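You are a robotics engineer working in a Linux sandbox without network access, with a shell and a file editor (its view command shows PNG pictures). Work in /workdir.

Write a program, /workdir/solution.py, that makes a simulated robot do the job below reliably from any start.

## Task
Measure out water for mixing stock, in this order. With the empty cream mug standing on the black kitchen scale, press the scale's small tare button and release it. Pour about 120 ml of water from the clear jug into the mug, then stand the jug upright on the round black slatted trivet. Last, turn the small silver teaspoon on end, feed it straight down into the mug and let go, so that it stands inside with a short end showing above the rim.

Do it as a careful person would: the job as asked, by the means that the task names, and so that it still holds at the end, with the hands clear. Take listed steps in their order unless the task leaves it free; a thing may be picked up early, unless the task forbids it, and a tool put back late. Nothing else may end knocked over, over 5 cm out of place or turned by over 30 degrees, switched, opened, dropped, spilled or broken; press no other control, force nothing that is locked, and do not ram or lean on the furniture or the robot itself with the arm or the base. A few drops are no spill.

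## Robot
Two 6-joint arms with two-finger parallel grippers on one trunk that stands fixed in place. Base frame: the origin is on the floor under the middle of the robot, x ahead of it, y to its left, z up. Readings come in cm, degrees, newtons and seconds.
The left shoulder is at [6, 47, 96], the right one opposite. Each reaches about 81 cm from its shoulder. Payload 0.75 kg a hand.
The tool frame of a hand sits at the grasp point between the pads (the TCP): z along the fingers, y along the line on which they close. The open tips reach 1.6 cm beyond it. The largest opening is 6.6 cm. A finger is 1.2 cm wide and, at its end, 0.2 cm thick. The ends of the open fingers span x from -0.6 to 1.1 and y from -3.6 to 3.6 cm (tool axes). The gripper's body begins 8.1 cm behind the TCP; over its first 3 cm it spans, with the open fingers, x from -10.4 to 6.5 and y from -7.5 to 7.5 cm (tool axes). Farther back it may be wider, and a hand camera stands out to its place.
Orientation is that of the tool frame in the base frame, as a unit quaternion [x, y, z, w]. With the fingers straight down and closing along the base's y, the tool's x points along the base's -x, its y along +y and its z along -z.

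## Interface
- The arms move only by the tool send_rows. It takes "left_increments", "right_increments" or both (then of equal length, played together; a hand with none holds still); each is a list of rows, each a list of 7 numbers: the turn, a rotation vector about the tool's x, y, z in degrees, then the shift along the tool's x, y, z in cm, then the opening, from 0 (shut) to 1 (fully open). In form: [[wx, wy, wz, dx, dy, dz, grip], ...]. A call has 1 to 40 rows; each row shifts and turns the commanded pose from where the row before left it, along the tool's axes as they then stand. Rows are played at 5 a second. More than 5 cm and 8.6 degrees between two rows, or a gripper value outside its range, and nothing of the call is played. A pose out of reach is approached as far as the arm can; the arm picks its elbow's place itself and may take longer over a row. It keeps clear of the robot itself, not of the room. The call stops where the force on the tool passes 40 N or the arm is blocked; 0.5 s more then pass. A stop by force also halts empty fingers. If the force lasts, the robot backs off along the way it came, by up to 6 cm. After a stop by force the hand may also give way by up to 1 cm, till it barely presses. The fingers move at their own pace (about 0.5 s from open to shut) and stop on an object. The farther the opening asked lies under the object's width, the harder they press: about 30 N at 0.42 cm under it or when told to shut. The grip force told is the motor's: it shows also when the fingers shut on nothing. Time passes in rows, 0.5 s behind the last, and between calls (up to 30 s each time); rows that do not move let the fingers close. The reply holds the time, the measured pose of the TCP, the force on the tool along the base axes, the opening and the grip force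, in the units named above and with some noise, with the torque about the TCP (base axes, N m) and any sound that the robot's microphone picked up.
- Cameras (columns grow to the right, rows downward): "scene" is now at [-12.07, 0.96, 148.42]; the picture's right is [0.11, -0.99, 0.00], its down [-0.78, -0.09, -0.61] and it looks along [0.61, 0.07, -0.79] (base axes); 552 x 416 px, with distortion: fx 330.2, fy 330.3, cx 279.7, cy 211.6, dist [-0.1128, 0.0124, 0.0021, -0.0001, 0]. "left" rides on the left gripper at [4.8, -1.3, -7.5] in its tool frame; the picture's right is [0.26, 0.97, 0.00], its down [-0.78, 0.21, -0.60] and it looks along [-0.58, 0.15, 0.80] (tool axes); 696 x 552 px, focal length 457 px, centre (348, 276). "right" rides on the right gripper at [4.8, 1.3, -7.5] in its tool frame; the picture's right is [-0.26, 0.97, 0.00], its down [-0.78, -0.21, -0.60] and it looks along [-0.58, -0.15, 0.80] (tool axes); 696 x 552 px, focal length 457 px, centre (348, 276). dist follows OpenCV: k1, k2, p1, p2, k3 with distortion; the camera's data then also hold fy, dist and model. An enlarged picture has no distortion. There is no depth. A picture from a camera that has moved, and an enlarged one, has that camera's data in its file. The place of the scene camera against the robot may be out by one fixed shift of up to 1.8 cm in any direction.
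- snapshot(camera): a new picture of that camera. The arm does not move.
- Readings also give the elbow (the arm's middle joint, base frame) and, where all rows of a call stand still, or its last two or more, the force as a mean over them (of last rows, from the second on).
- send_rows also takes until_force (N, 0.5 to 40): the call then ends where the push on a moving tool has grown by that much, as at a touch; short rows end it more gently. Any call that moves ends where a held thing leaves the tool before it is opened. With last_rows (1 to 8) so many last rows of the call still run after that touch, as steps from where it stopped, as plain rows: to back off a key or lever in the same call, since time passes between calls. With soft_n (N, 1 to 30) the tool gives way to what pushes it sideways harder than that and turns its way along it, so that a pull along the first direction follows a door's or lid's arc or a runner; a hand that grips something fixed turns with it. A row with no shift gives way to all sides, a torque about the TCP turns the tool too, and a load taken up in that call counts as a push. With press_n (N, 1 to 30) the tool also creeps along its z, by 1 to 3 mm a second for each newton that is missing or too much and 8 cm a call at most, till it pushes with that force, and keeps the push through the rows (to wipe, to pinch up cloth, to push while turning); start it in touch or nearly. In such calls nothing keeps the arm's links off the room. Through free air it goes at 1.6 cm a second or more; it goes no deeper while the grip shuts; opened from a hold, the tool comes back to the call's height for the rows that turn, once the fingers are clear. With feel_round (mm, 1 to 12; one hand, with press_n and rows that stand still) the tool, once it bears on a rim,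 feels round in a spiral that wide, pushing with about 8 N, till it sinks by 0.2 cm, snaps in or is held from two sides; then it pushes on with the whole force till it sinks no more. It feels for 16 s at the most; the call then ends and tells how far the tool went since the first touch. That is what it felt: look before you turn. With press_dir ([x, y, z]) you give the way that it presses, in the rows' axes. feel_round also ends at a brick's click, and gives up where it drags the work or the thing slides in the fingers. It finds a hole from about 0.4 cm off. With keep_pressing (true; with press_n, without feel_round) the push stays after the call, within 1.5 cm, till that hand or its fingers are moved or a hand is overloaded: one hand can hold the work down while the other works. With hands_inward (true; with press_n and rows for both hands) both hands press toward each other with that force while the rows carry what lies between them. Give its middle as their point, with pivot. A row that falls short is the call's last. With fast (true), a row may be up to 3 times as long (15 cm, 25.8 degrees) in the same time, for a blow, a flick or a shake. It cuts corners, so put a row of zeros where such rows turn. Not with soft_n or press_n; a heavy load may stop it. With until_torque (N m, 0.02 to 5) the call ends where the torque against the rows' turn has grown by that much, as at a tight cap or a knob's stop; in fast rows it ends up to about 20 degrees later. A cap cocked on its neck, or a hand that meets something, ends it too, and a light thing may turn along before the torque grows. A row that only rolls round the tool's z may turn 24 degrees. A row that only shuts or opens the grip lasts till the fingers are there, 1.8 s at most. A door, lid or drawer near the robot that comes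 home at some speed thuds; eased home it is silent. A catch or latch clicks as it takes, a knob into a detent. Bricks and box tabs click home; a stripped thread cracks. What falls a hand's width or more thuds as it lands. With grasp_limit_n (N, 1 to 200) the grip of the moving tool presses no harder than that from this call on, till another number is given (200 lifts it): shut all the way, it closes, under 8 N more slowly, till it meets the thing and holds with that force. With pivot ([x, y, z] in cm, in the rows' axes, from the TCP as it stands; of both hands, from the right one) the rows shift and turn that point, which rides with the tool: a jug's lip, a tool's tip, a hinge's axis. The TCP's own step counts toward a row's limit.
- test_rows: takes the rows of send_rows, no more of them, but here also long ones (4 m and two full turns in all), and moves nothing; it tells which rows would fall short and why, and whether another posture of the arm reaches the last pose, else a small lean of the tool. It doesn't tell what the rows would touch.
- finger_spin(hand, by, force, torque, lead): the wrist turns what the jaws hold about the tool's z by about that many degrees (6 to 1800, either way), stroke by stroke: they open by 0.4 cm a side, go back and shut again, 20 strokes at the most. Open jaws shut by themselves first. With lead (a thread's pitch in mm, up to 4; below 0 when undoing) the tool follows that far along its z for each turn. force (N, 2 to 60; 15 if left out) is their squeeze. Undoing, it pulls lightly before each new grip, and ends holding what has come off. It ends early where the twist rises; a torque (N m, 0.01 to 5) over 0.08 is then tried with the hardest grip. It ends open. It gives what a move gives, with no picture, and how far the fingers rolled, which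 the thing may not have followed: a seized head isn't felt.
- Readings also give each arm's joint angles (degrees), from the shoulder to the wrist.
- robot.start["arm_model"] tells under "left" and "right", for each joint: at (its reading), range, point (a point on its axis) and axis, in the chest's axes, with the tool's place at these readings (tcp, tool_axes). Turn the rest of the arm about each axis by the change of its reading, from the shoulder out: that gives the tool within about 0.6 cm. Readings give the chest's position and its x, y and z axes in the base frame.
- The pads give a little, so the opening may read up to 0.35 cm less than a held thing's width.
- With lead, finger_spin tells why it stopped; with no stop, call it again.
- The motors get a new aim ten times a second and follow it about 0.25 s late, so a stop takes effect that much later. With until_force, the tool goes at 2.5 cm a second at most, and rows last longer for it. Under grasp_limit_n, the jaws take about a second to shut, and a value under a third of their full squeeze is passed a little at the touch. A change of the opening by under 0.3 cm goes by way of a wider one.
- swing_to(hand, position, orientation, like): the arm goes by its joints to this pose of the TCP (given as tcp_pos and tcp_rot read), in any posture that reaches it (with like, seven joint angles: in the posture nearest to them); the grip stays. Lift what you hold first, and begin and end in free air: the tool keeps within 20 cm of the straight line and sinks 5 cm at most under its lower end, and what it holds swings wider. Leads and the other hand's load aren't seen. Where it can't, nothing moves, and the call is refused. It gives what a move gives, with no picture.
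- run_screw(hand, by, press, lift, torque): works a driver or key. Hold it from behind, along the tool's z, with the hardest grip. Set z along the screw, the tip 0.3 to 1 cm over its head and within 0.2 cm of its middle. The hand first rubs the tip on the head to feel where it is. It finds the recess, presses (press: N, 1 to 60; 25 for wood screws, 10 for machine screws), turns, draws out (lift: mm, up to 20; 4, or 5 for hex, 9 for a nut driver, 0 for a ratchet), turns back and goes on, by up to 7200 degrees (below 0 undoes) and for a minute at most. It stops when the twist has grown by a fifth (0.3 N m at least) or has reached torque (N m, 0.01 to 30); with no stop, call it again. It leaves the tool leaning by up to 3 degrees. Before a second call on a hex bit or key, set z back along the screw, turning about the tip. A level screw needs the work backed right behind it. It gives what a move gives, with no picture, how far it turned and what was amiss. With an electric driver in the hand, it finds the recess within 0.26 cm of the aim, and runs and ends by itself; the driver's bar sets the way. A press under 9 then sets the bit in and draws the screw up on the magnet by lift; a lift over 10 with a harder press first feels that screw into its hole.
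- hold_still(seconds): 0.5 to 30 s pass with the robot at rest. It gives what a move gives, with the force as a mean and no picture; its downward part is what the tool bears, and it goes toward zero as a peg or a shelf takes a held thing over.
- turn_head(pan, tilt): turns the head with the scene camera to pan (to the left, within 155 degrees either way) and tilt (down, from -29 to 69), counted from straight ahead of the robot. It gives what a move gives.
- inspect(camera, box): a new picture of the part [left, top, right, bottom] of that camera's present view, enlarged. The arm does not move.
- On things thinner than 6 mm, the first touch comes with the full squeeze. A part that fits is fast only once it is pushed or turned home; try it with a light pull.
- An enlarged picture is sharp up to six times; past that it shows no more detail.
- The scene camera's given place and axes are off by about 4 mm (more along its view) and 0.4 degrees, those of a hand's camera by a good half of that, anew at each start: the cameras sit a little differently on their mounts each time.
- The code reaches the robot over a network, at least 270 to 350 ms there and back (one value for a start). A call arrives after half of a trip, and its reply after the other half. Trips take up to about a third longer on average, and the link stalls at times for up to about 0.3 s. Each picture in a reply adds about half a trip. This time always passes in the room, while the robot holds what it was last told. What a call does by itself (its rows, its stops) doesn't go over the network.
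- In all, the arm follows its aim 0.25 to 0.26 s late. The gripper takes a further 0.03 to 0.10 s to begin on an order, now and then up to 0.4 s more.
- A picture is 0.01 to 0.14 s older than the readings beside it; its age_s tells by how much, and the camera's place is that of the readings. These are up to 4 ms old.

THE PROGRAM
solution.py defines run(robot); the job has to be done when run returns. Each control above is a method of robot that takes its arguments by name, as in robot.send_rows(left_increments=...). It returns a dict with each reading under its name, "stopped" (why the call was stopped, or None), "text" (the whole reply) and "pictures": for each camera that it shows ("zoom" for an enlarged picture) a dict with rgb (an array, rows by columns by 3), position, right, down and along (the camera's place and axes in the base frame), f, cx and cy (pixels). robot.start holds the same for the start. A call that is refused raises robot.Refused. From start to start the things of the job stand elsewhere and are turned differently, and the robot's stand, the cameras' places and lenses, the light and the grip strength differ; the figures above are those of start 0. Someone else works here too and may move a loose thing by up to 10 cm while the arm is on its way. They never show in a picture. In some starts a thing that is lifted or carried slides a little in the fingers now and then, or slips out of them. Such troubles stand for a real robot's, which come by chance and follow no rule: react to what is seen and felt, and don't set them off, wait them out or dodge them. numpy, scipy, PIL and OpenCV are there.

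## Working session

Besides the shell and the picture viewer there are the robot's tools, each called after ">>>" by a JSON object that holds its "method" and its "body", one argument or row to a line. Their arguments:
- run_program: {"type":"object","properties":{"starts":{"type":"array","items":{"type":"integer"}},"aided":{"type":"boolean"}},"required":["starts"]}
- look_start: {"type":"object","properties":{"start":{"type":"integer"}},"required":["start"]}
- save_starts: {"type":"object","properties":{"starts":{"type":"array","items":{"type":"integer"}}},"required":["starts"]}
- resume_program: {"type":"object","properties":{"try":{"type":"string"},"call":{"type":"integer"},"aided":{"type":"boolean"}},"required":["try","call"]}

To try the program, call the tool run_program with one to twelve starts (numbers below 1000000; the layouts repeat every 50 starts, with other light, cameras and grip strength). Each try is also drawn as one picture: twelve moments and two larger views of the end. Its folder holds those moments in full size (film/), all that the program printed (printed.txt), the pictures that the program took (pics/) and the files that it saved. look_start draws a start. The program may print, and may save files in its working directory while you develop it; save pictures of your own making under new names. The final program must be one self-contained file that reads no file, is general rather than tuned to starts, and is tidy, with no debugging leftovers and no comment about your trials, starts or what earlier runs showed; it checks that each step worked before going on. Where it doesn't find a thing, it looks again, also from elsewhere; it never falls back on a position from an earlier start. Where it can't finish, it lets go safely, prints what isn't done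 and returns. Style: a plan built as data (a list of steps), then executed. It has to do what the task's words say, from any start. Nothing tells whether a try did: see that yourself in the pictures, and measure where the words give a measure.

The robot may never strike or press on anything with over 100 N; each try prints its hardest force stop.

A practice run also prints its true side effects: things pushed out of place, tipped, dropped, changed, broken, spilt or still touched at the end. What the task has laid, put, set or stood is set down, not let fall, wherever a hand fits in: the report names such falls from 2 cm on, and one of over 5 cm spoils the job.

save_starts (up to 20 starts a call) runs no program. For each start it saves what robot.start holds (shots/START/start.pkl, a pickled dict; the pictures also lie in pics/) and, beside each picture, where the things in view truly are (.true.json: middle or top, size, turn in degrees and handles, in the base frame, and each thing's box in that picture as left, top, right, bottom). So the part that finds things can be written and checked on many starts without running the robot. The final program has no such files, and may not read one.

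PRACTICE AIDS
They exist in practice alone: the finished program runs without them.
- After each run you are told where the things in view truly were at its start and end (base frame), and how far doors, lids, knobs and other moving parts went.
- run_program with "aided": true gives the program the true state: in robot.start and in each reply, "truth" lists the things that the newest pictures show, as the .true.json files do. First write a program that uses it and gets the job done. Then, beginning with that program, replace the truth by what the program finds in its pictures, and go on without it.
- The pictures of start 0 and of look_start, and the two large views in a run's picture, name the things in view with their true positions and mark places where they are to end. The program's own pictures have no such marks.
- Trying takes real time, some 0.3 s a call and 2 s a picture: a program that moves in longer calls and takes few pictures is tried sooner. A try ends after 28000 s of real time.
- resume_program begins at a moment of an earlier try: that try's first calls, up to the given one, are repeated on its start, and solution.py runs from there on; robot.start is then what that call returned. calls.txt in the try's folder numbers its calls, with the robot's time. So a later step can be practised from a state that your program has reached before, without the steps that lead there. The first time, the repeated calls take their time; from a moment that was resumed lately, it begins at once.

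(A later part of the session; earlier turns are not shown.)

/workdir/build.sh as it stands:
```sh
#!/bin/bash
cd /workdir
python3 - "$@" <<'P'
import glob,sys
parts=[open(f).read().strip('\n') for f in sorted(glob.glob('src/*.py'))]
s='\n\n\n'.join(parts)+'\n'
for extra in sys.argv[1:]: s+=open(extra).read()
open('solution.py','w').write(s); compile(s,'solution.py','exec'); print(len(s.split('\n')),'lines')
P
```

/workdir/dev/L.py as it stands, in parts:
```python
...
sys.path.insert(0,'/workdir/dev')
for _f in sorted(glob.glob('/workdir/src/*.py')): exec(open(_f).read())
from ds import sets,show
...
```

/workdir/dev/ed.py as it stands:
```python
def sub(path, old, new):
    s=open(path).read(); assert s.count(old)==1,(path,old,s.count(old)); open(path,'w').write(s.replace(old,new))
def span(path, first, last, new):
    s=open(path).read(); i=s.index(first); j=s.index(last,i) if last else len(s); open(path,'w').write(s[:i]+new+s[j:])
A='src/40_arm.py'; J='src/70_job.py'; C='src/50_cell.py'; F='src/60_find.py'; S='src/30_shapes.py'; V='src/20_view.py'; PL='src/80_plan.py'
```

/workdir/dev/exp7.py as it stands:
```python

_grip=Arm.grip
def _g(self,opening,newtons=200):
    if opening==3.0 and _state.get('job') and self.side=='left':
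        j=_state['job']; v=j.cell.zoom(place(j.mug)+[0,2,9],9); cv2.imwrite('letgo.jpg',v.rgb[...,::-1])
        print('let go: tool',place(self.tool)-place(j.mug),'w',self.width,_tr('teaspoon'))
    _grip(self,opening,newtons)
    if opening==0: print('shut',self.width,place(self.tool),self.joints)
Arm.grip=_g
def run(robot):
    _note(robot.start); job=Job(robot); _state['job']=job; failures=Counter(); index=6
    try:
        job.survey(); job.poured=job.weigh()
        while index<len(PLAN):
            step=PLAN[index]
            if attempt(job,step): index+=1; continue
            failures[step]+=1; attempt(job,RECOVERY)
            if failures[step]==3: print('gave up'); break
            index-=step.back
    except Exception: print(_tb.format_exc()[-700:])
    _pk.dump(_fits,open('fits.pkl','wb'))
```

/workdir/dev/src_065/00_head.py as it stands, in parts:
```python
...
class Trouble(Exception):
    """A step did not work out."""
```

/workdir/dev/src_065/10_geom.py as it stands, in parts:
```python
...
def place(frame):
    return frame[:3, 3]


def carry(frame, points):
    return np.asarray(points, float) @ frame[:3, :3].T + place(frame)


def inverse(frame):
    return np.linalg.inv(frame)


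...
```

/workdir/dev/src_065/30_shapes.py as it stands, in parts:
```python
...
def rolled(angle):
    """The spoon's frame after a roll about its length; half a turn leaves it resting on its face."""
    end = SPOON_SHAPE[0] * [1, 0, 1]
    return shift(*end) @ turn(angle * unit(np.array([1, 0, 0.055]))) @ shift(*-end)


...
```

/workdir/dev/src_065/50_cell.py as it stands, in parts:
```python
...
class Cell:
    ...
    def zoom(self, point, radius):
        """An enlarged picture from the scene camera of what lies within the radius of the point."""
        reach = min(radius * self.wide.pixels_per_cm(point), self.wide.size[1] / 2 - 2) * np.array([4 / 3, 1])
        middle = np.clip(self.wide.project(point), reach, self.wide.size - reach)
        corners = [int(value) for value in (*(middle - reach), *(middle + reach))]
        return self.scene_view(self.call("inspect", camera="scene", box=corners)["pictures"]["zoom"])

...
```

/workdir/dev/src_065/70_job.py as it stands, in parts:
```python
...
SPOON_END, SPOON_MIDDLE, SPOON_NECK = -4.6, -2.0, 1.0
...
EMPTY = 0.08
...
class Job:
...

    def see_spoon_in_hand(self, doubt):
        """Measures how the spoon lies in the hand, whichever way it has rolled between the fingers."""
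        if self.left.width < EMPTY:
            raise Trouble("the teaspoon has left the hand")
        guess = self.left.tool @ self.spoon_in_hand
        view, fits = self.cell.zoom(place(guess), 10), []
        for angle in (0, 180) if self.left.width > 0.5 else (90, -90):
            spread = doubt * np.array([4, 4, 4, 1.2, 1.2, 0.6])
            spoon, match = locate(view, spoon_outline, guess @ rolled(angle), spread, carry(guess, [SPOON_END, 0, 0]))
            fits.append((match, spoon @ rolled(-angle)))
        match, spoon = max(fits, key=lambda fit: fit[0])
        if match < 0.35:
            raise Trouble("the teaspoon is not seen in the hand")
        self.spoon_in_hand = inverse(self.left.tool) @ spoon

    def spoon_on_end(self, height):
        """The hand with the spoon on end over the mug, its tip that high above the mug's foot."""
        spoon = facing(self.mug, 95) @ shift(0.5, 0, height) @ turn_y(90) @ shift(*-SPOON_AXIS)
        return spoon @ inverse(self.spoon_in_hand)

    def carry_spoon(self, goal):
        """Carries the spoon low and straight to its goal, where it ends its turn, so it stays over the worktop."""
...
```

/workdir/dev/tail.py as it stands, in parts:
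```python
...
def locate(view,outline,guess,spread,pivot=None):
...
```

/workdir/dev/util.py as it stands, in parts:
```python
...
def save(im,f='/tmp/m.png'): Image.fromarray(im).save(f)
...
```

```bash
cd /workdir && python3 - <<'P'
exec(open('dev/ed.py').read())
span(J,"    def see_spoon_in_hand(self, doubt):","    def spoon_on_end(",'''    def see_spoon_in_hand(self, doubt):
        """Measures how the spoon lies in the hand, whichever way it has rolled; a wide search backs a narrow one."""
        def search(spread):
            fits = []
            for angle in (0, 180) if self.left.width > 0.5 else (90, -90):
                spoon, match = locate(view, spoon_outline, guess @ rolled(angle), doubt * np.array(spread), pivot)
                fits.append((match, spoon @ rolled(-angle)))
            return max(fits, key=lambda fit: fit[0])

        if self.left.width < EMPTY:
            raise Trouble("the teaspoon has left the hand")
        guess = self.left.tool @ self.spoon_in_hand
        view, pivot = self.cell.zoom(place(guess), 10 + 2 * (doubt == 1)), carry(guess, [SPOON_END, 0, 0])
        match, spoon = search((4, 4, 4, 1.2, 1.2, 0.6))
        if match < 0.45 or np.linalg.norm(carry(spoon, [SPOON_END, 0, 0]) - pivot) > 2:
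            match, spoon = search((6, 6, 6, 2.5, 2.5, 2.5))
        if match < 0.35:
            raise Trouble("the teaspoon is not seen in the hand")
        self.spoon_in_hand = inverse(self.left.tool) @ spoon

''')
sub(J,"10 + 2 * (doubt == 1)","11")
P
./build.sh dev/tail.py dev/exp7.py; python3 - <<'P'
import glob,pickle,numpy as np
exec('\n'.join(open(f).read() for f in sorted(glob.glob('/workdir/src/*.py'))))
import re
np.set_printoptions(precision=1,suppress=True,linewidth=200)
for f in sorted(glob.glob('/workdir/runs/060_*/log.txt')):
    t=open(f).read().split('=== stand the teaspoon')[-1]
    l=[x for x in t.split('\n') if 'fit#' in x]
    print(f.split('/')[-2],re.sub(r'at \[.*?\] yaw.*?moved','',l[1])[12:170]); print('      ',re.sub(r'yaw.*?\|','',l[0])[12:110])
P
```

```text
1495 lines
060_start130 fit#10 spoon m=0.52  [ 0.2  0.7 -0. ] [-4.5 -0.9 -1.3] ctr [ 46.1  12.2 106.4] | teaspoon:[46.3, 11.8, 106.0] yaw 16.0 tilt 90 z [99.0, 113.1]
       fit#9 mug m=0.52 at [45.9 11.  86.8]  mug:[45.8, 8.6, 91.5] yaw -90.0 tilt 0 z [86.8, 96.3]
060_start155 fit#10 spoon m=0.66  [-0.5  0.1 -0.1] [-3.3 -3.2  0.9] ctr [ 45.   11.  106.2] | teaspoon:[45.4, 10.7, 105.9] yaw 152.0 tilt 89 z [98.9, 112.9]
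       fit#9 mug m=0.52 at [45.6 10.2 86.8]  mug:[45.8, 8.1, 91.5] yaw -90.0 tilt 0 z [86.8, 96.3]
060_start212 fit#10 spoon m=0.64  [-1.   0.3 -0.3] [ 1.2 -1.4  0.7] ctr [ 39.3   0.3 105.9] | teaspoon:[40.1, 0.1, 105.6] yaw 162.0 tilt 89 z [98.5, 112.7]
       fit#9 mug m=0.44 at [40.5 -0.4 86.8]  mug:[40.8, -2.6, 91.5] yaw -90.0 tilt 0 z [86.8, 96.3]
060_start220 fit#10 spoon m=0.56  [-0.6 -0.9 -0.3] [-5.9 -0.9  1.9] ctr [ 40.   15.1 105.8] | teaspoon:[39.9, 15.1, 105.2] yaw -123.0 tilt 91 z [98.2, 112.3]
       fit#9 mug m=0.47 at [40.8 15.6 86.8]  mug:[40.8, 13.7, 91.5] yaw -90.0 tilt 0 z [86.8, 96.3]
060_start254 fit#10 spoon m=0.64  [1.9 1.3 0.7] [-1.7  2.2 -2.9] ctr [ 48.3   4.8 106.5] | teaspoon:[47.1, 4.3, 107.2] yaw -107.0 tilt 93 z [100.2, 114.3]
       fit#9 mug m=0.47 at [46.4  3.2 86.8]  mug:[45.8, 0.7, 91.5] yaw -90.0 tilt 0 z [86.8, 96.3]
060_start264 fit#10 spoon m=0.45  [-0.8 -1.1 -0.3] [-2.  -2.9 -0.5] ctr [ 39.9   6.  105.9] | teaspoon:[40.1, 6.6, 105.0] yaw 68.0 tilt 87 z [98.0, 112.0]
       fit#9 mug m=0.52 at [40.8  6.5 86.8]  mug:[40.8, 5.2, 91.5] yaw -90.0 tilt 0 z [86.8, 96.3]
060_start272 fit#36 spoon m=0.57  [-0.7 -0.7 -0.3] [ 0.7 -1.7 -1.5] ctr [ 36.3   2.  105.7] | teaspoon:[36.3, 2.1, 105.4] yaw 24.0 tilt 89 z [98.3, 112.4]
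       fit#35 mug m=0.46 at [36.9  2.1 86.8]  mug:[36.8, 0.2, 91.5] yaw -90.0 tilt 0 z [86.8, 96.3]
060_start319 fit#10 spoon m=0.31  [-2.4 -1.7 -0.6] [-1.6  2.8  4. ] ctr [ 31.5   5.6 105.8] | teaspoon:[31.6, 6.0, 104.7] yaw 112.0 tilt 94 z [97.5, 111.8]
       fit#9 mug m=0.50 at [34.   6.8 86.8]  mug:[34.0, 5.2, 91.5] yaw -90.0 tilt 0 z [86.8, 96.3]
060_start343 fit#10 spoon m=0.75  [0.2 0.8 0.1] [-6.5  1.1  0.2] ctr [ 40.   10.7 106.2] | teaspoon:[40.3, 10.2, 106.6] yaw -98.0 tilt 93 z [99.6, 113.7]
       fit#9 mug m=0.54 at [40.1  9.5 86.8]  mug:[40.8, 7.0, 91.5] yaw -90.0 tilt 0 z [86.8, 96.3]
060_start4 fit#10 spoon m=0.60  [1.3 0.9 0.6] [-1.6  3.7 -1. ] ctr [ 47.    3.5 106.8] | teaspoon:[46.4, 3.5, 107.5] yaw -93.0 tilt 94 z [100.5, 114.5]
       fit#9 mug m=0.54 at [45.5  2.6 86.8]  mug:[45.8, 0.7, 91.5] yaw -90.0 tilt 0 z [86.8, 96.3]
060_start52 fit#36 spoon m=0.55  [-0.1  0.1 -0.1] [-4.2  0.5  0.1] ctr [ 40.8   7.5 106.2] | teaspoon:[40.9, 7.2, 105.9] yaw -11.0 tilt 91 z [98.9, 113.0]
       fit#35 mug m=0.44 at [40.8  7.  86.8]  mug:[40.8, 4.7, 91.5] yaw -90.0 tilt 0 z [86.8, 96.3]
060_start59 fit#10 spoon m=0.71  [1.6 0.5 0.6] [-5.   1.8 -2.4] ctr [ 42.9   8.7 107. ] | teaspoon:[42.1, 8.8, 107.7] yaw -72.0 tilt 93 z [100.6, 114.7]
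       fit#9 mug m=0.53 at [41.   7.9 86.8]  mug:[40.8, 6.2, 91.5] yaw -90.0 tilt 0 z [86.8, 96.3]
```

>>> {"method": "run_program", "body": {
  "starts": [736,742],
  "aided": true
}}

```text
start 736: the program ran to its end; ended at 98 s after 63 calls; force stops 0; side effects: none; picture: runs/066_start736/film.png
truly, at the start (base frame, cm): kitchen scale tare button middle [30.4, -1.6, 86.9], slid to -0.0 (shut 0.0, open 0.2); water jug middle [33.1, -19.7, 92.2], turned -12.0 degrees; mug middle [40.8, 2.1, 91.5], turned -90.0 degrees; trivet middle [59.5, -25.4, 85.9], turned 66.0 degrees; teaspoon middle [30.9, 21.1, 85.7], turned 115.0 degrees; kitchen scale middle [39.0, 3.9, 85.9], turned -90.0 degrees
truly, at the end (base frame, cm): kitchen scale tare button middle [30.4, -1.6, 86.9], slid to -0.0 (shut 0.0, open 0.2); water jug middle [33.1, -19.7, 92.2], turned -12.0 degrees; mug middle [40.8, 2.1, 91.5], turned -90.0 degrees; trivet middle [59.5, -25.4, 85.9], turned 66.0 degrees; teaspoon middle [42.5, 2.4, 93.9], turned 123.0 degrees; heat knob middle [53.0, 35.8, 88.2], turned to -0.0 degrees (shut 0.0, open -250.0)
truly, parts that move: kitchen scale tare button slides from 0 (shut) to 2 (open) mm: -0 at the start, -0 to -0 on the way, -0 at the end; heat knob turns from 0 (shut) to -250 (open) degrees: -0 at the start, -0 to -0 on the way, -0 at the end; packet drawer slides from 0 (shut) to 330 (open) mm: 0 at the start, 0 to 0 on the way, 0 at the end
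shut 0.75 [33.3 17.2 86.5] [ -47.3   18.7  103.6   -0.5   58.1 -157.5]
let go: tool [-2.5 -0.   9.8] w 0.75 teaspoon:[41.5, 4.5, 94.5] yaw 177.0 tilt 89 z [87.4, 101.5]

start 742: the program ran to its end; ended at 150 s after 96 calls; force stops 0; side effects: none; picture: runs/066_start742/film.png
truly, at the start (base frame, cm): kitchen scale tare button middle [25.4, -5.5, 86.9], slid to -0.0 (shut 0.0, open 0.2); water jug middle [32.6, -19.8, 92.2], turned 173.0 degrees; mug middle [35.8, -1.8, 91.5], turned -90.0 degrees; trivet middle [57.7, -29.0, 85.9], turned 15.0 degrees; teaspoon middle [31.2, 26.7, 85.7], turned 6.0 degrees; kitchen scale middle [34.0, 0.0, 85.9], turned -90.0 degrees; heat knob middle [48.0, 35.8, 88.2], turned to -0.0 degrees (shut 0.0, open -250.0)
truly, at the end (base frame, cm): kitchen scale tare button middle [25.4, -5.5, 86.9], slid to -0.0 (shut 0.0, open 0.2); water jug middle [32.6, -19.8, 92.2], turned 173.0 degrees; mug middle [35.8, -1.8, 91.5], turned -90.0 degrees; trivet middle [57.7, -29.0, 85.9], turned 15.0 degrees; teaspoon middle [36.6, -2.1, 93.9], turned 99.0 degrees; heat knob middle [48.0, 35.8, 88.2], turned to -0.0 degrees (shut 0.0, open -250.0); cooking pot middle [65.0, 35.0, 97.3], turned -105.0 degrees; sponge middle [59.0, -65.0, 92.6]
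truly, parts that move: kitchen scale tare button slides from 0 (shut) to 2 (open) mm: -0 at the start, -0 to -0 on the way, -0 at the end; heat knob turns from 0 (shut) to -250 (open) degrees: -0 at the start, -0 to -0 on the way, -0 at the end; packet drawer slides from 0 (shut) to 330 (open) mm: 0 at the start, 0 to 0 on the way, 0 at the end; utensil drawer slides from 0 (shut) to 330 (open) mm: 0 at the start, 0 to 0 on the way, 0 at the end
shut 0.74 [27.4 25.9 86.5] [-45.9   1.  129.4   2.8  47.5 -54.6]
Could not pick up the teaspoon: the fingers missed the teaspoon.
shut 0.74 [26.4 26.4 86.5] [-46.5  -0.8 131.6   2.5  47.2 -55.7]
let go: tool [-1.5  0.8 10. ] w 0.71 teaspoon:[36.4, 0.5, 94.5] yaw -153.0 tilt 91 z [87.4, 101.5]
```

```bash
cd /workdir && ./build.sh && awk 'length>120' solution.py | head; wc -l solution.py; python -m py_compile solution.py && echo ok; cp solution.py dev/solution_067.py; grep -n "def see_spoon_in_hand" -A62 solution.py; tail -30 solution.py; grep -n "truth\|open(\|imwrite" solution.py
```

```text
1419 lines
1418 solution.py
ok
1270:    def see_spoon_in_hand(self, doubt):
1271-        """Measures how the spoon lies in the hand, whichever way it has rolled; a wide search backs a narrow one."""
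1272-        def search(spread):
1273-            fits = []
1274-            for angle in (0, 180) if self.left.width > 0.5 else (90, -90):
1275-                spoon, match = locate(view, spoon_outline, guess @ rolled(angle), doubt * np.array(spread), pivot)
1276-                fits.append((match, spoon @ rolled(-angle)))
1277-            return max(fits, key=lambda fit: fit[0])
1278-
1279-        if self.left.width < EMPTY:
1280-            raise Trouble("the teaspoon has left the hand")
1281-        guess = self.left.tool @ self.spoon_in_hand
1282-        view, pivot = self.cell.zoom(place(guess), 11), carry(guess, [SPOON_END, 0, 0])
1283-        match, spoon = search((4, 4, 4, 1.2, 1.2, 0.6))
1284-        if match < 0.45 or np.linalg.norm(carry(spoon, [SPOON_END, 0, 0]) - pivot) > 2:
1285-            match, spoon = search((6, 6, 6, 2.5, 2.5, 2.5))
1286-        if match < 0.35:
1287-            raise Trouble("the teaspoon is not seen in the hand")
1288-        self.spoon_in_hand = inverse(self.left.tool) @ spoon
1289-
1290-    def spoon_on_end(self, height):
1291-        """The hand with the spoon on end over the mug, its tip that high above the mug's foot."""
1292-        spoon = facing(self.mug, 95) @ shift(0.5, 0, height) @ turn_y(90) @ shift(*-SPOON_AXIS)
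1293-        return spoon @ inverse(self.spoon_in_hand)
1294-
1295-    def carry_spoon(self, goal):
1296-        """Carries the spoon low and straight to its goal, where it ends its turn, so it stays over the worktop."""
1297-        arm, way = self.left, self.left.arc(goal)
1298-        middles = np.array([carry(tool @ self.spoon_in_hand, [SPOON_BALANCE, 0, 0]) for tool in way])
1299-        shares = np.minimum(np.linspace(0, 3, len(way)), 1)
1300-        wanted = middles[0] + np.outer(shares, middles[-1] - middles[0])
1301-        way = [shift(*change[:2]) @ tool for change, tool in zip(wanted - middles, way)]
1302-        points = np.vstack([hand_points(arm.width), carry(self.spoon_in_hand, SPOON_SHAPE)])
1303-        behind = carry(self.scale, [113, 0, 0]), 100, TRAVEL_HEIGHT - 3
1304-        room = [*self.mug_room(), *self.flat_room(), level(TABLE), behind]
1305-        arm.sweep(hopping(way, points, room, 4.0), goal)
1306-        if arm.width < EMPTY:
1307-            raise Trouble("the teaspoon has left the hand")
1308-
1309-    def turn_spoon(self):
1310-        if not self.spoon_let_go:
1311-            self.carry_spoon(shift(0, 21) @ self.spoon_on_end(3))
1312-
1313-    def feed_spoon(self):
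1314-        def lower_to(height):
1315-            arm.move(self.spoon_on_end(height), step=0.7)
1316-            return self.weigh() > self.poured + 10
1317-
1318-        if self.spoon_let_go:
1319-            return
1320-        arm = self.left
1321-        over = self.spoon_on_end(MUG_HEIGHT + 4.5)
1322-        arm.move(shift(0, 12) @ over, over, step=2.0)
1323-        for doubt in (1.0, 0.5, 0.5, 0.5):
1324-            arm.settle(self.spoon_on_end(MUG_HEIGHT + 3))
1325-            self.find_mug()
1326-            self.see_spoon_in_hand(doubt)
1327-            if distance(arm.tool, self.spoon_on_end(MUG_HEIGHT + 3)) < 0.6:
1328-                break
1329-        if any(lower_to(MUG_HEIGHT - depth) for depth in (0, 1.5, 4)):
1330-            raise Trouble("the teaspoon meets the mug's rim")
1331-        if not any(lower_to(MUG_FLOOR + height) for height in np.arange(1.6, -3.7, -0.4)):
1332-            raise Trouble("the teaspoon does not reach the bottom of the mug")
    RECOVERY,
]
TRIES = 5


def attempt(job, step):
    try:
        step.action(job)
    except Trouble as trouble:
        print(f"Could not {step.title}: {trouble}.")
        return False
    return True


def run(robot):
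    job, failures, index = Job(robot), Counter(), 0
    while index < len(PLAN):
        step = PLAN[index]
        if attempt(job, step):
            index += 1
            continue
        failures[step] += 1
        attempt(job, RECOVERY)
        if failures[step] == TRIES:
            for last in LETTING_GO:
                attempt(job, last)
            print("Not done: " + "; ".join(left.title for left in PLAN[index:]) + ".")
            return
        index -= step.back
    print(f"Done, with {job.poured} g of water in the mug.")
```

>>> {"method": "run_program", "body": {
  "starts": [836,842,818,847,849,805,830,843,804,809]
}}

```text
start 836: the program ran to its end; ended at 318 s after 221 calls; force stops 0; side effects: none; picture: runs/067_start836/film.png
truly, at the start (base frame, cm): kitchen scale tare button middle [30.4, -1.6, 86.9], slid to -0.0 (shut 0.0, open 0.2); water jug middle [33.1, -19.7, 92.2], turned -12.0 degrees; mug middle [40.8, 2.1, 91.5], turned -90.0 degrees; trivet middle [59.5, -25.4, 85.9], turned 66.0 degrees; teaspoon middle [30.9, 21.1, 85.7], turned 115.0 degrees; kitchen scale middle [39.0, 3.9, 85.9], turned -90.0 degrees; heat knob middle [53.0, 35.8, 88.2], turned to -0.0 degrees (shut 0.0, open -250.0)
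truly, at the end (base frame, cm): kitchen scale tare button middle [30.4, -1.6, 86.9], slid to -0.0 (shut 0.0, open 0.2); water jug middle [59.4, -25.5, 94.0], turned -99.0 degrees; mug middle [40.8, 2.1, 91.5], turned -90.0 degrees; trivet middle [59.5, -25.4, 85.9], turned 66.0 degrees; teaspoon middle [42.9, 2.6, 94.0], turned 128.0 degrees; heat knob middle [53.0, 35.8, 88.2], turned to -0.0 degrees (shut 0.0, open -250.0)
truly, parts that move: kitchen scale tare button slides from 0 (shut) to 2 (open) mm: -0 at the start, -0 to 2 on the way, -0 at the end; heat knob turns from 0 (shut) to -250 (open) degrees: -0 at the start, -0 to -0 on the way, -0 at the end; packet drawer slides from 0 (shut) to 330 (open) mm: 0 at the start, 0 to 0 on the way, 0 at the end
Done, with 120 g of water in the mug.

start 842: the program ran to its end; ended at 298 s after 211 calls; force stops 0; side effects: none; picture: runs/067_start842/film.png
truly, at the start (base frame, cm): kitchen scale tare button middle [25.4, -5.5, 86.9], slid to -0.0 (shut 0.0, open 0.2); water jug middle [32.6, -19.8, 92.2], turned 173.0 degrees; mug middle [35.8, -1.8, 91.5], turned -90.0 degrees; trivet middle [57.7, -29.0, 85.9], turned 15.0 degrees; teaspoon middle [31.2, 26.7, 85.7], turned 6.0 degrees; kitchen scale middle [34.0, 0.0, 85.9], turned -90.0 degrees; heat knob middle [48.0, 35.8, 88.2], turned to -0.0 degrees (shut 0.0, open -250.0); cooking pot middle [65.0, 35.0, 97.3], turned -105.0 degrees; shrimp middle [62.4, 29.9, 94.2], turned -86.0 degrees; shrimp middle [65.0, 34.4, 93.6], turned -89.0 degrees; tomato piece middle [64.4, 32.5, 93.2], turned -165.0 degrees; onion piece middle [66.5, 38.0, 93.1], turned -111.0 degrees; tomato piece middle [66.9, 38.9, 93.2], turned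 -129.0 degrees; tomato piece middle [64.5, 31.1, 93.2], turned -30.0 degrees
truly, at the end (base frame, cm): kitchen scale tare button middle [25.4, -5.5, 86.9], slid to -0.0 (shut 0.0, open 0.2); water jug middle [57.4, -29.4, 94.0], turned -101.0 degrees; mug middle [35.8, -1.8, 91.5], turned -90.0 degrees; trivet middle [57.7, -29.0, 85.9], turned 15.0 degrees; teaspoon middle [36.4, -2.1, 93.9], turned 102.0 degrees; heat knob middle [48.0, 35.8, 88.2], turned to -0.0 degrees (shut 0.0, open -250.0); cooking pot middle [65.0, 35.0, 97.3], turned -105.0 degrees; sponge middle [59.0, -65.0, 92.6]
truly, parts that move: kitchen scale tare button slides from 0 (shut) to 2 (open) mm: -0 at the start, -0 to 2 on the way, -0 at the end; heat knob turns from 0 (shut) to -250 (open) degrees: -0 at the start, -0 to -0 on the way, -0 at the end; packet drawer slides from 0 (shut) to 330 (open) mm: 0 at the start, 0 to 0 on the way, 0 at the end; kettle switch turns from 0 (shut) to 14 (open) degrees: 0 at the start, 0 to 0 on the way, 0 at the end; utensil drawer slides from 0 (shut) to 330 (open) mm: 0 at the start, 0 to 0 on the way, 0 at the end
Done, with 117 g of water in the mug.

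start 818: the program ran to its end; ended at 303 s after 205 calls; force stops 0; side effects: none; picture: runs/067_start818/film.png
truly, at the start (base frame, cm): kitchen scale tare button middle [26.6, -3.5, 86.9], slid to -0.0 (shut 0.0, open 0.2); water jug middle [33.7, -18.8, 92.2], turned -17.0 degrees; mug middle [37.0, 0.2, 91.5], turned -90.0 degrees; trivet middle [54.8, -20.4, 85.9], turned -2.0 degrees; teaspoon middle [44.2, 17.6, 85.7], turned -136.0 degrees; kitchen scale middle [35.2, 2.0, 85.9], turned -90.0 degrees; heat knob middle [53.0, 40.8, 88.2], turned to -0.0 degrees (shut 0.0, open -250.0)
truly, at the end (base frame, cm): kitchen scale tare button middle [26.6, -3.5, 86.9], slid to -0.0 (shut 0.0, open 0.2); water jug middle [55.3, -20.6, 94.0], turned -95.0 degrees; mug middle [37.0, 0.2, 91.5], turned -90.0 degrees; trivet middle [54.8, -20.4, 85.9], turned -2.0 degrees; teaspoon middle [37.7, 0.1, 93.9], turned 108.0 degrees; heat knob middle [53.0, 40.8, 88.2], turned to -0.0 degrees (shut 0.0, open -250.0)
truly, parts that move: kitchen scale tare button slides from 0 (shut) to 2 (open) mm: -0 at the start, -0 to 2 on the way, -0 at the end; heat knob turns from 0 (shut) to -250 (open) degrees: -0 at the start, -0 to -0 on the way, -0 at the end; packet drawer slides from 0 (shut) to 330 (open) mm: 0 at the start, 0 to 0 on the way, 0 at the end
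Done, with 120 g of water in the mug.

start 847: the program ran to its end; ended at 279 s after 202 calls; force stops 0; side effects: none; picture: runs/067_start847/film.png
truly, at the start (base frame, cm): kitchen scale tare button middle [35.4, 2.3, 86.9], slid to -0.0 (shut 0.0, open 0.2); water jug middle [40.3, -18.0, 92.2], turned -144.0 degrees; mug middle [45.8, 6.0, 91.5], turned -90.0 degrees; trivet middle [68.5, -16.3, 85.9], turned 82.0 degrees; teaspoon middle [45.3, 39.6, 85.7], turned 37.0 degrees; kitchen scale middle [44.0, 7.8, 85.9], turned -90.0 degrees
truly, at the end (base frame, cm): kitchen scale tare button middle [35.4, 2.3, 86.9], slid to -0.0 (shut 0.0, open 0.2); water jug middle [68.6, -16.3, 94.0], turned -101.0 degrees; mug middle [45.8, 6.0, 91.5], turned -90.0 degrees; trivet middle [68.5, -16.3, 85.9], turned 82.0 degrees; teaspoon middle [45.5, 5.6, 93.9], turned 88.0 degrees; heat knob middle [58.0, 40.8, 88.2], turned to -0.0 degrees (shut 0.0, open -250.0)
truly, parts that move: kitchen scale tare button slides from 0 (shut) to 2 (open) mm: -0 at the start, -0 to 2 on the way, -0 at the end; heat knob turns from 0 (shut) to -250 (open) degrees: -0 at the start, -0 to -0 on the way, -0 at the end; packet drawer slides from 0 (shut) to 330 (open) mm: 0 at the start, 0 to 0 on the way, 0 at the end; utensil drawer slides from 0 (shut) to 330 (open) mm: 0 at the start, 0 to 0 on the way, 0 at the end
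Done, with 119 g of water in the mug.

start 849: the program ran to its end; ended at 355 s after 245 calls; force stops 0; side effects: none; picture: runs/067_start849/film.png
truly, at the start (base frame, cm): kitchen scale tare button middle [25.4, 4.9, 86.9], slid to -0.0 (shut 0.0, open 0.2); water jug middle [28.6, -21.9, 92.2], turned -121.0 degrees; mug middle [35.8, 8.6, 91.5], turned -90.0 degrees; trivet middle [55.0, -20.7, 85.9], turned 144.0 degrees; teaspoon middle [39.4, 31.7, 85.7], turned -165.0 degrees; mug top [35.8, 10.4, 87.5], turned -90.0 degrees; kitchen scale middle [34.0, 10.4, 85.9], turned -90.0 degrees
truly, at the end (base frame, cm): kitchen scale tare button middle [25.4, 4.9, 86.9], slid to -0.0 (shut 0.0, open 0.2); water jug middle [55.0, -20.8, 94.0], turned -93.0 degrees; mug middle [35.8, 8.6, 91.5], turned -90.0 degrees; trivet middle [55.0, -20.7, 85.9], turned 144.0 degrees; teaspoon middle [36.1, 12.9, 94.1], turned -113.0 degrees; heat knob middle [48.0, 40.8, 88.2], turned to -0.0 degrees (shut 0.0, open -250.0); sponge middle [59.0, -60.0, 92.6]; cooking pot middle [65.0, 40.0, 97.3], turned -105.0 degrees
truly, parts that move: kitchen scale tare button slides from 0 (shut) to 2 (open) mm: -0 at the start, -0 to 2 on the way, -0 at the end; heat knob turns from 0 (shut) to -250 (open) degrees: -0 at the start, -0 to -0 on the way, -0 at the end; packet drawer slides from 0 (shut) to 330 (open) mm: 0 at the start, 0 to 0 on the way, 0 at the end; utensil drawer slides from 0 (shut) to 330 (open) mm: 0 at the start, 0 to 0 on the way, 0 at the end
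Could not turn the teaspoon on end: the left arm did not get there: stopped in row 8 (left hand): the held thing left the tool; the commanded pose is now the measured one.
Done, with 117 g of water in the mug.

start 805: the program ran to its end; ended at 295 s after 204 calls; force stops 0; side effects: none; picture: runs/067_start805/film.png
truly, at the start (base frame, cm): kitchen scale tare button middle [35.4, 4.4, 86.9], slid to -0.0 (shut 0.0, open 0.2); water jug middle [38.4, -13.2, 92.2], turned -122.0 degrees; mug middle [45.8, 8.1, 91.5], turned -90.0 degrees; trivet middle [68.4, -20.1, 85.9], turned -88.0 degrees; teaspoon middle [44.8, 26.2, 85.7], turned 146.0 degrees; kitchen scale middle [44.0, 9.9, 85.9], turned -90.0 degrees
truly, at the end (base frame, cm): kitchen scale tare button middle [35.4, 4.4, 86.9], slid to -0.0 (shut 0.0, open 0.2); water jug middle [68.6, -20.6, 94.0], turned -99.0 degrees; mug middle [45.8, 8.1, 91.5], turned -90.0 degrees; trivet middle [68.4, -20.1, 85.9], turned -88.0 degrees; teaspoon middle [46.2, 7.8, 93.9], turned 93.0 degrees; heat knob middle [58.0, 40.8, 88.2], turned to -0.0 degrees (shut 0.0, open -250.0)
truly, parts that move: kitchen scale tare button slides from 0 (shut) to 2 (open) mm: -0 at the start, -0 to 2 on the way, -0 at the end; heat knob turns from 0 (shut) to -250 (open) degrees: -0 at the start, -0 to -0 on the way, -0 at the end; packet drawer slides from 0 (shut) to 330 (open) mm: 0 at the start, 0 to 0 on the way, 0 at the end
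Done, with 117 g of water in the mug.

start 830: the program ran to its end; ended at 296 s after 196 calls; force stops 0; side effects: none; picture: runs/067_start830/film.png
truly, at the start (base frame, cm): kitchen scale tare button middle [35.4, 4.9, 86.9], slid to -0.0 (shut 0.0, open 0.2); water jug middle [41.7, -13.3, 92.2], turned 117.0 degrees; mug middle [45.8, 8.6, 91.5], turned -90.0 degrees; trivet middle [66.7, -19.0, 85.9], turned 148.0 degrees; teaspoon middle [46.3, 27.6, 85.7], turned 148.0 degrees; kitchen scale middle [44.0, 10.4, 85.9], turned -90.0 degrees
truly, at the end (base frame, cm): kitchen scale tare button middle [35.4, 4.9, 86.9], slid to -0.0 (shut 0.0, open 0.2); water jug middle [66.9, -19.5, 94.0], turned -99.0 degrees; mug middle [45.8, 8.6, 91.5], turned -90.0 degrees; trivet middle [66.7, -19.0, 85.9], turned 148.0 degrees; teaspoon middle [45.3, 8.4, 93.8], turned 68.0 degrees; heat knob middle [58.0, 40.8, 88.2], turned to -0.0 degrees (shut 0.0, open -250.0)
truly, parts that move: kitchen scale tare button slides from 0 (shut) to 2 (open) mm: -0 at the start, -0 to 2 on the way, -0 at the end; heat knob turns from 0 (shut) to -250 (open) degrees: -0 at the start, -0 to -0 on the way, -0 at the end; packet drawer slides from 0 (shut) to 330 (open) mm: 0 at the start, 0 to 0 on the way, 0 at the end
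Done, with 119 g of water in the mug.

start 843: the program ran to its end; ended at 320 s after 221 calls; force stops 0; side effects: none; picture: runs/067_start843/film.png
truly, at the start (base frame, cm): kitchen scale tare button middle [30.4, 3.3, 86.9], slid to -0.0 (shut 0.0, open 0.2); water jug middle [36.5, -20.0, 92.2], turned -129.0 degrees; mug middle [40.8, 7.0, 91.5], turned -90.0 degrees; trivet middle [57.1, -18.9, 85.9], turned -2.0 degrees; teaspoon middle [44.3, 24.4, 85.7], turned 166.0 degrees; kitchen scale middle [39.0, 8.8, 85.9], turned -90.0 degrees; sponge middle [64.0, -60.0, 92.6]
truly, at the end (base frame, cm): kitchen scale tare button middle [30.4, 3.3, 86.9], slid to -0.0 (shut 0.0, open 0.2); water jug middle [57.3, -19.2, 94.0], turned -96.0 degrees; mug middle [40.8, 7.0, 91.5], turned -90.0 degrees; trivet middle [57.1, -18.9, 85.9], turned -2.0 degrees; teaspoon middle [40.7, 6.5, 94.0], turned 101.0 degrees; heat knob middle [53.0, 40.8, 88.2], turned to -0.0 degrees (shut 0.0, open -250.0)
truly, parts that move: kitchen scale tare button slides from 0 (shut) to 2 (open) mm: -0 at the start, -0 to 2 on the way, -0 at the end; heat knob turns from 0 (shut) to -250 (open) degrees: -0 at the start, -0 to -0 on the way, -0 at the end; packet drawer slides from 0 (shut) to 330 (open) mm: 0 at the start, 0 to 0 on the way, 0 at the end; utensil drawer slides from 0 (shut) to 330 (open) mm: 0 at the start, 0 to 0 on the way, 0 at the end
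Done, with 118 g of water in the mug.

start 804: the program ran to its end; ended at 348 s after 237 calls; force stops 0; side effects: none; picture: runs/067_start804/film.png
truly, at the start (base frame, cm): kitchen scale tare button middle [35.4, -3.0, 86.9], slid to -0.0 (shut 0.0, open 0.2); water jug middle [40.9, -20.9, 92.2], turned 125.0 degrees; mug middle [45.8, 0.7, 91.5], turned -90.0 degrees; trivet middle [64.4, -24.9, 85.9], turned 173.0 degrees; teaspoon middle [31.5, 27.3, 85.7], turned 77.0 degrees; kitchen scale middle [44.0, 2.5, 85.9], turned -90.0 degrees
truly, at the end (base frame, cm): kitchen scale tare button middle [35.4, -3.0, 86.9], slid to -0.0 (shut 0.0, open 0.2); water jug middle [64.1, -25.1, 94.0], turned -105.0 degrees; mug middle [45.8, 0.7, 91.5], turned -90.0 degrees; trivet middle [64.4, -24.9, 85.9], turned 173.0 degrees; teaspoon middle [47.0, 0.6, 93.9], turned 122.0 degrees; heat knob middle [58.0, 35.8, 88.2], turned to -0.0 degrees (shut 0.0, open -250.0)
truly, parts that move: kitchen scale tare button slides from 0 (shut) to 2 (open) mm: -0 at the start, -0 to 2 on the way, -0 at the end; heat knob turns from 0 (shut) to -250 (open) degrees: -0 at the start, -0 to -0 on the way, -0 at the end; packet drawer slides from 0 (shut) to 330 (open) mm: 0 at the start, 0 to 0 on the way, 0 at the end
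Could not pick up the teaspoon: the hand's camera does not show the thing where it was.
Done, with 123 g of water in the mug.

start 809: the program ran to its end; ended at 306 s after 220 calls; force stops 0; side effects: none; picture: runs/067_start809/film.png
truly, at the start (base frame, cm): kitchen scale tare button middle [30.4, 2.5, 86.9], slid to -0.0 (shut 0.0, open 0.2); water jug middle [35.1, -22.6, 92.2], turned -87.0 degrees; mug middle [40.8, 6.2, 91.5], turned -90.0 degrees; trivet middle [54.4, -15.7, 85.9], turned 173.0 degrees; teaspoon middle [29.5, 34.9, 85.7], turned 22.0 degrees; kitchen scale middle [39.0, 8.0, 85.9], turned -90.0 degrees; sponge middle [64.0, -60.0, 92.6]
truly, at the end (base frame, cm): kitchen scale tare button middle [30.4, 2.5, 86.9], slid to -0.0 (shut 0.0, open 0.2); water jug middle [54.4, -15.7, 94.0], turned -94.0 degrees; mug middle [40.8, 6.2, 91.5], turned -90.0 degrees; trivet middle [54.4, -15.7, 85.9], turned 173.0 degrees; teaspoon middle [40.6, 5.7, 94.0], turned 92.0 degrees; heat knob middle [53.0, 40.8, 88.2], turned to -0.0 degrees (shut 0.0, open -250.0)
truly, parts that move: kitchen scale tare button slides from 0 (shut) to 2 (open) mm: -0 at the start, -0 to 2 on the way, -0 at the end; heat knob turns from 0 (shut) to -250 (open) degrees: -0 at the start, -0 to -0 on the way, -0 at the end; packet drawer slides from 0 (shut) to 330 (open) mm: 0 at the start, 0 to 0 on the way, 0 at the end; utensil drawer slides from 0 (shut) to 330 (open) mm: 0 at the start, 0 to 0 on the way, 0 at the end
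Done, with 124 g of water in the mug.
```

```bash
cd /workdir && ls runs/067_start849 runs/067_start849/film && cat runs/067_start849/printed.txt && python - <<'E'
from PIL import Image
import glob
ims=[]
for s in [836, 842, 818, 847, 849, 805, 830, 843, 804, 809]:
    im=Image.open(f'runs/067_start{s}/film.png'); print(s, im.size)
E
diff solution.py dev/solution_067.py && echo same
```

```text
runs/067_start849:
calls.txt
film
film.png
pics
printed.txt
solution.py

runs/067_start849/film:
00_0s.png
01_19s.png
02_40s.png
03_64s.png
04_87s.png
05_119s.png
06_142s.png
07_175s.png
08_212s.png
09_257s.png
10_289s.png
11_355s.png
Could not turn the teaspoon on end: the left arm did not get there: stopped in row 8 (left hand): the held thing left the tool; the commanded pose is now the measured one.
Done, with 117 g of water in the mug.
836 (1280, 1000)
842 (1280, 1000)
818 (1280, 1000)
847 (1280, 1000)
849 (1280, 1000)
805 (1280, 1000)
830 (1280, 1000)
843 (1280, 1000)
804 (1280, 1000)
809 (1280, 1000)
same
```

View /workdir/runs/067_start849/film.png

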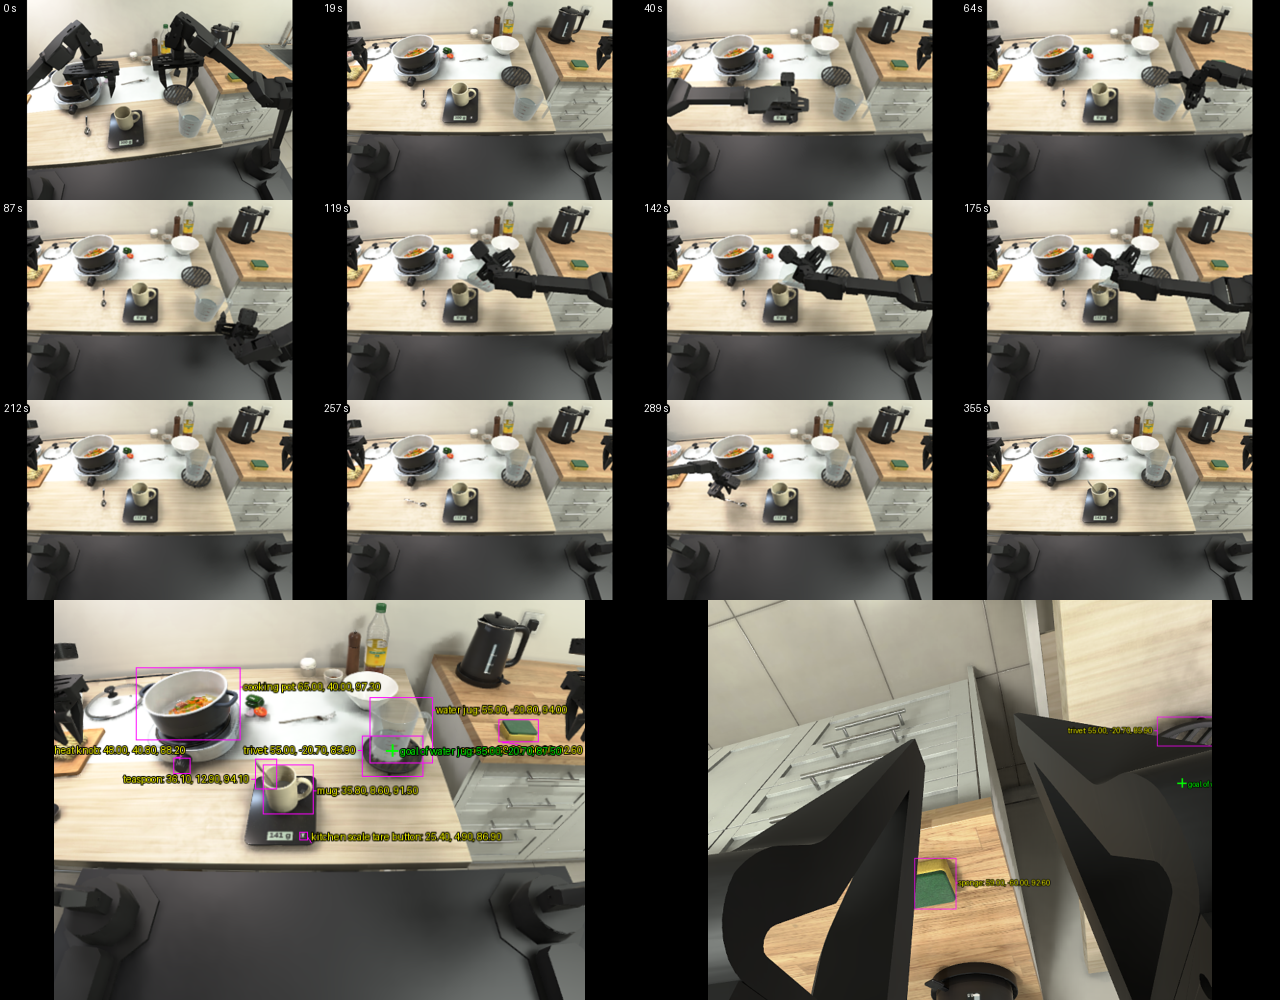

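```bash
cd /workdir && python - <<'E'
from PIL import Image, ImageDraw
import glob
S=[836, 842, 818, 847, 849, 805, 830, 843, 804, 809]
sheet=Image.new('RGB',(4*480,3*400))
for i,s in enumerate(S):
    f=sorted(glob.glob(f'runs/067_start{s}/film/*.png'))[-1]
    im=Image.open(f).convert('RGB'); w,h=im.size
    c=im.crop((int(w*.33),int(h*.18),int(w*.78),int(h*.68))).resize((480,400),Image.LANCZOS)
    ImageDraw.Draw(c).text((5,5),str(s),fill=(255,0,0))
    sheet.paste(c,((i%4)*480,(i//4)*400))
sheet.save('dev/ends067.png')
E
sed -n 1,40p solution.py; grep -n "#" solution.py | head -60; sed -n '/^PLAN/,/^TRIES/p' solution.py
```

```text
"""Tares the scale, pours 120 ml into the mug, stands the jug on the trivet and the teaspoon in the mug.

Things are found by fitting their outlines to edges in the pictures. Frames are 4 x 4 matrices in the base
frame; lengths are in cm and angles in degrees.
"""
import re
from collections import Counter, namedtuple
from functools import cached_property, partial
from itertools import product

import cv2
import numpy as np
from scipy.spatial.transform import Rotation


class Trouble(Exception):
    """A step did not work out."""


# ---------------------------------------------------------------- frames


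def shift(x=0.0, y=0.0, z=0.0):
    frame = np.eye(4)
    frame[:3, 3] = x, y, z
    return frame


def turn(vector):
    """The frame turned by a rotation vector given in degrees."""
    frame = np.eye(4)
    frame[:3, :3] = cv2.Rodrigues(np.radians(np.asarray(vector, float)))[0]
    return frame


def turn_x(angle):
    return turn([angle, 0, 0])


def turn_y(angle):
20:# ---------------------------------------------------------------- frames
93:# ---------------------------------------------------------------- pictures
242:# ---------------------------------------------------------------- shapes of the things
243:# An outline takes the eye's place in the thing's own frame and gives points and tangents of its edges.
392:# ---------------------------------------------------------------- arms
399:EASY_SPAN = 59.0  # from the shoulder to the wrist, with the elbow still a little bent
611:# ---------------------------------------------------------------- the robot and its cameras
655:# ---------------------------------------------------------------- finding the things
848:# ---------------------------------------------------------------- the job
854:JUG_SQUEEZE = 18  # newtons; a light squeeze does not jerk the water if the handle shifts in the fingers
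901:    # ------------------------------------------------------------ looking
958:    # ------------------------------------------------------------ the tare button
985:    # ------------------------------------------------------------ the jug
1120:                grams, gap = self.weigh(), gap + 0.7  # a jug that touches the mug makes the scale read too high
1188:    # ------------------------------------------------------------ the teaspoon
1234:        for tilt in (0, 9):  # the tilt raises a fingertip that has caught on the worktop's front edge
1250:        arm.move(shift(z=0.15) @ arm.tool)  # fingertips that still press on the worktop drag the hand as they shut
1343:    # ------------------------------------------------------------ after trouble
1369:# ---------------------------------------------------------------- the plan
1371:Step = namedtuple("Step", "title action back")  # after trouble, the plan goes back by that many steps
PLAN = [
    Step("find the things", Job.survey, 0),
    Step("tare the scale", Job.tare, 1),
    Step("turn the jug's handle towards the hand", Job.turn_jug, 0),
    Step("lift the jug", Job.lift_jug, 1),
    Step("pour 120 ml into the mug", Job.pour, 2),
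    Step("stand the jug on the trivet", Job.stand_jug, 3),
    Step("find the teaspoon", Job.find_spoon, 0),
    Step("pick up the teaspoon", Job.pick_spoon, 1),
    Step("turn the teaspoon on end", Job.turn_spoon, 2),
    Step("stand the teaspoon in the mug", Job.feed_spoon, 3),
    Step("confirm that the teaspoon is in the mug", Job.check_spoon, 4),
]
RECOVERY = Step("clear the hands", Job.recover, 0)
LETTING_GO = [
    Step("put the jug back", Job.put_jug_back, 0),
    Step("put the teaspoon back", Job.put_spoon_back, 0),
    RECOVERY,
]
TRIES = 5
```

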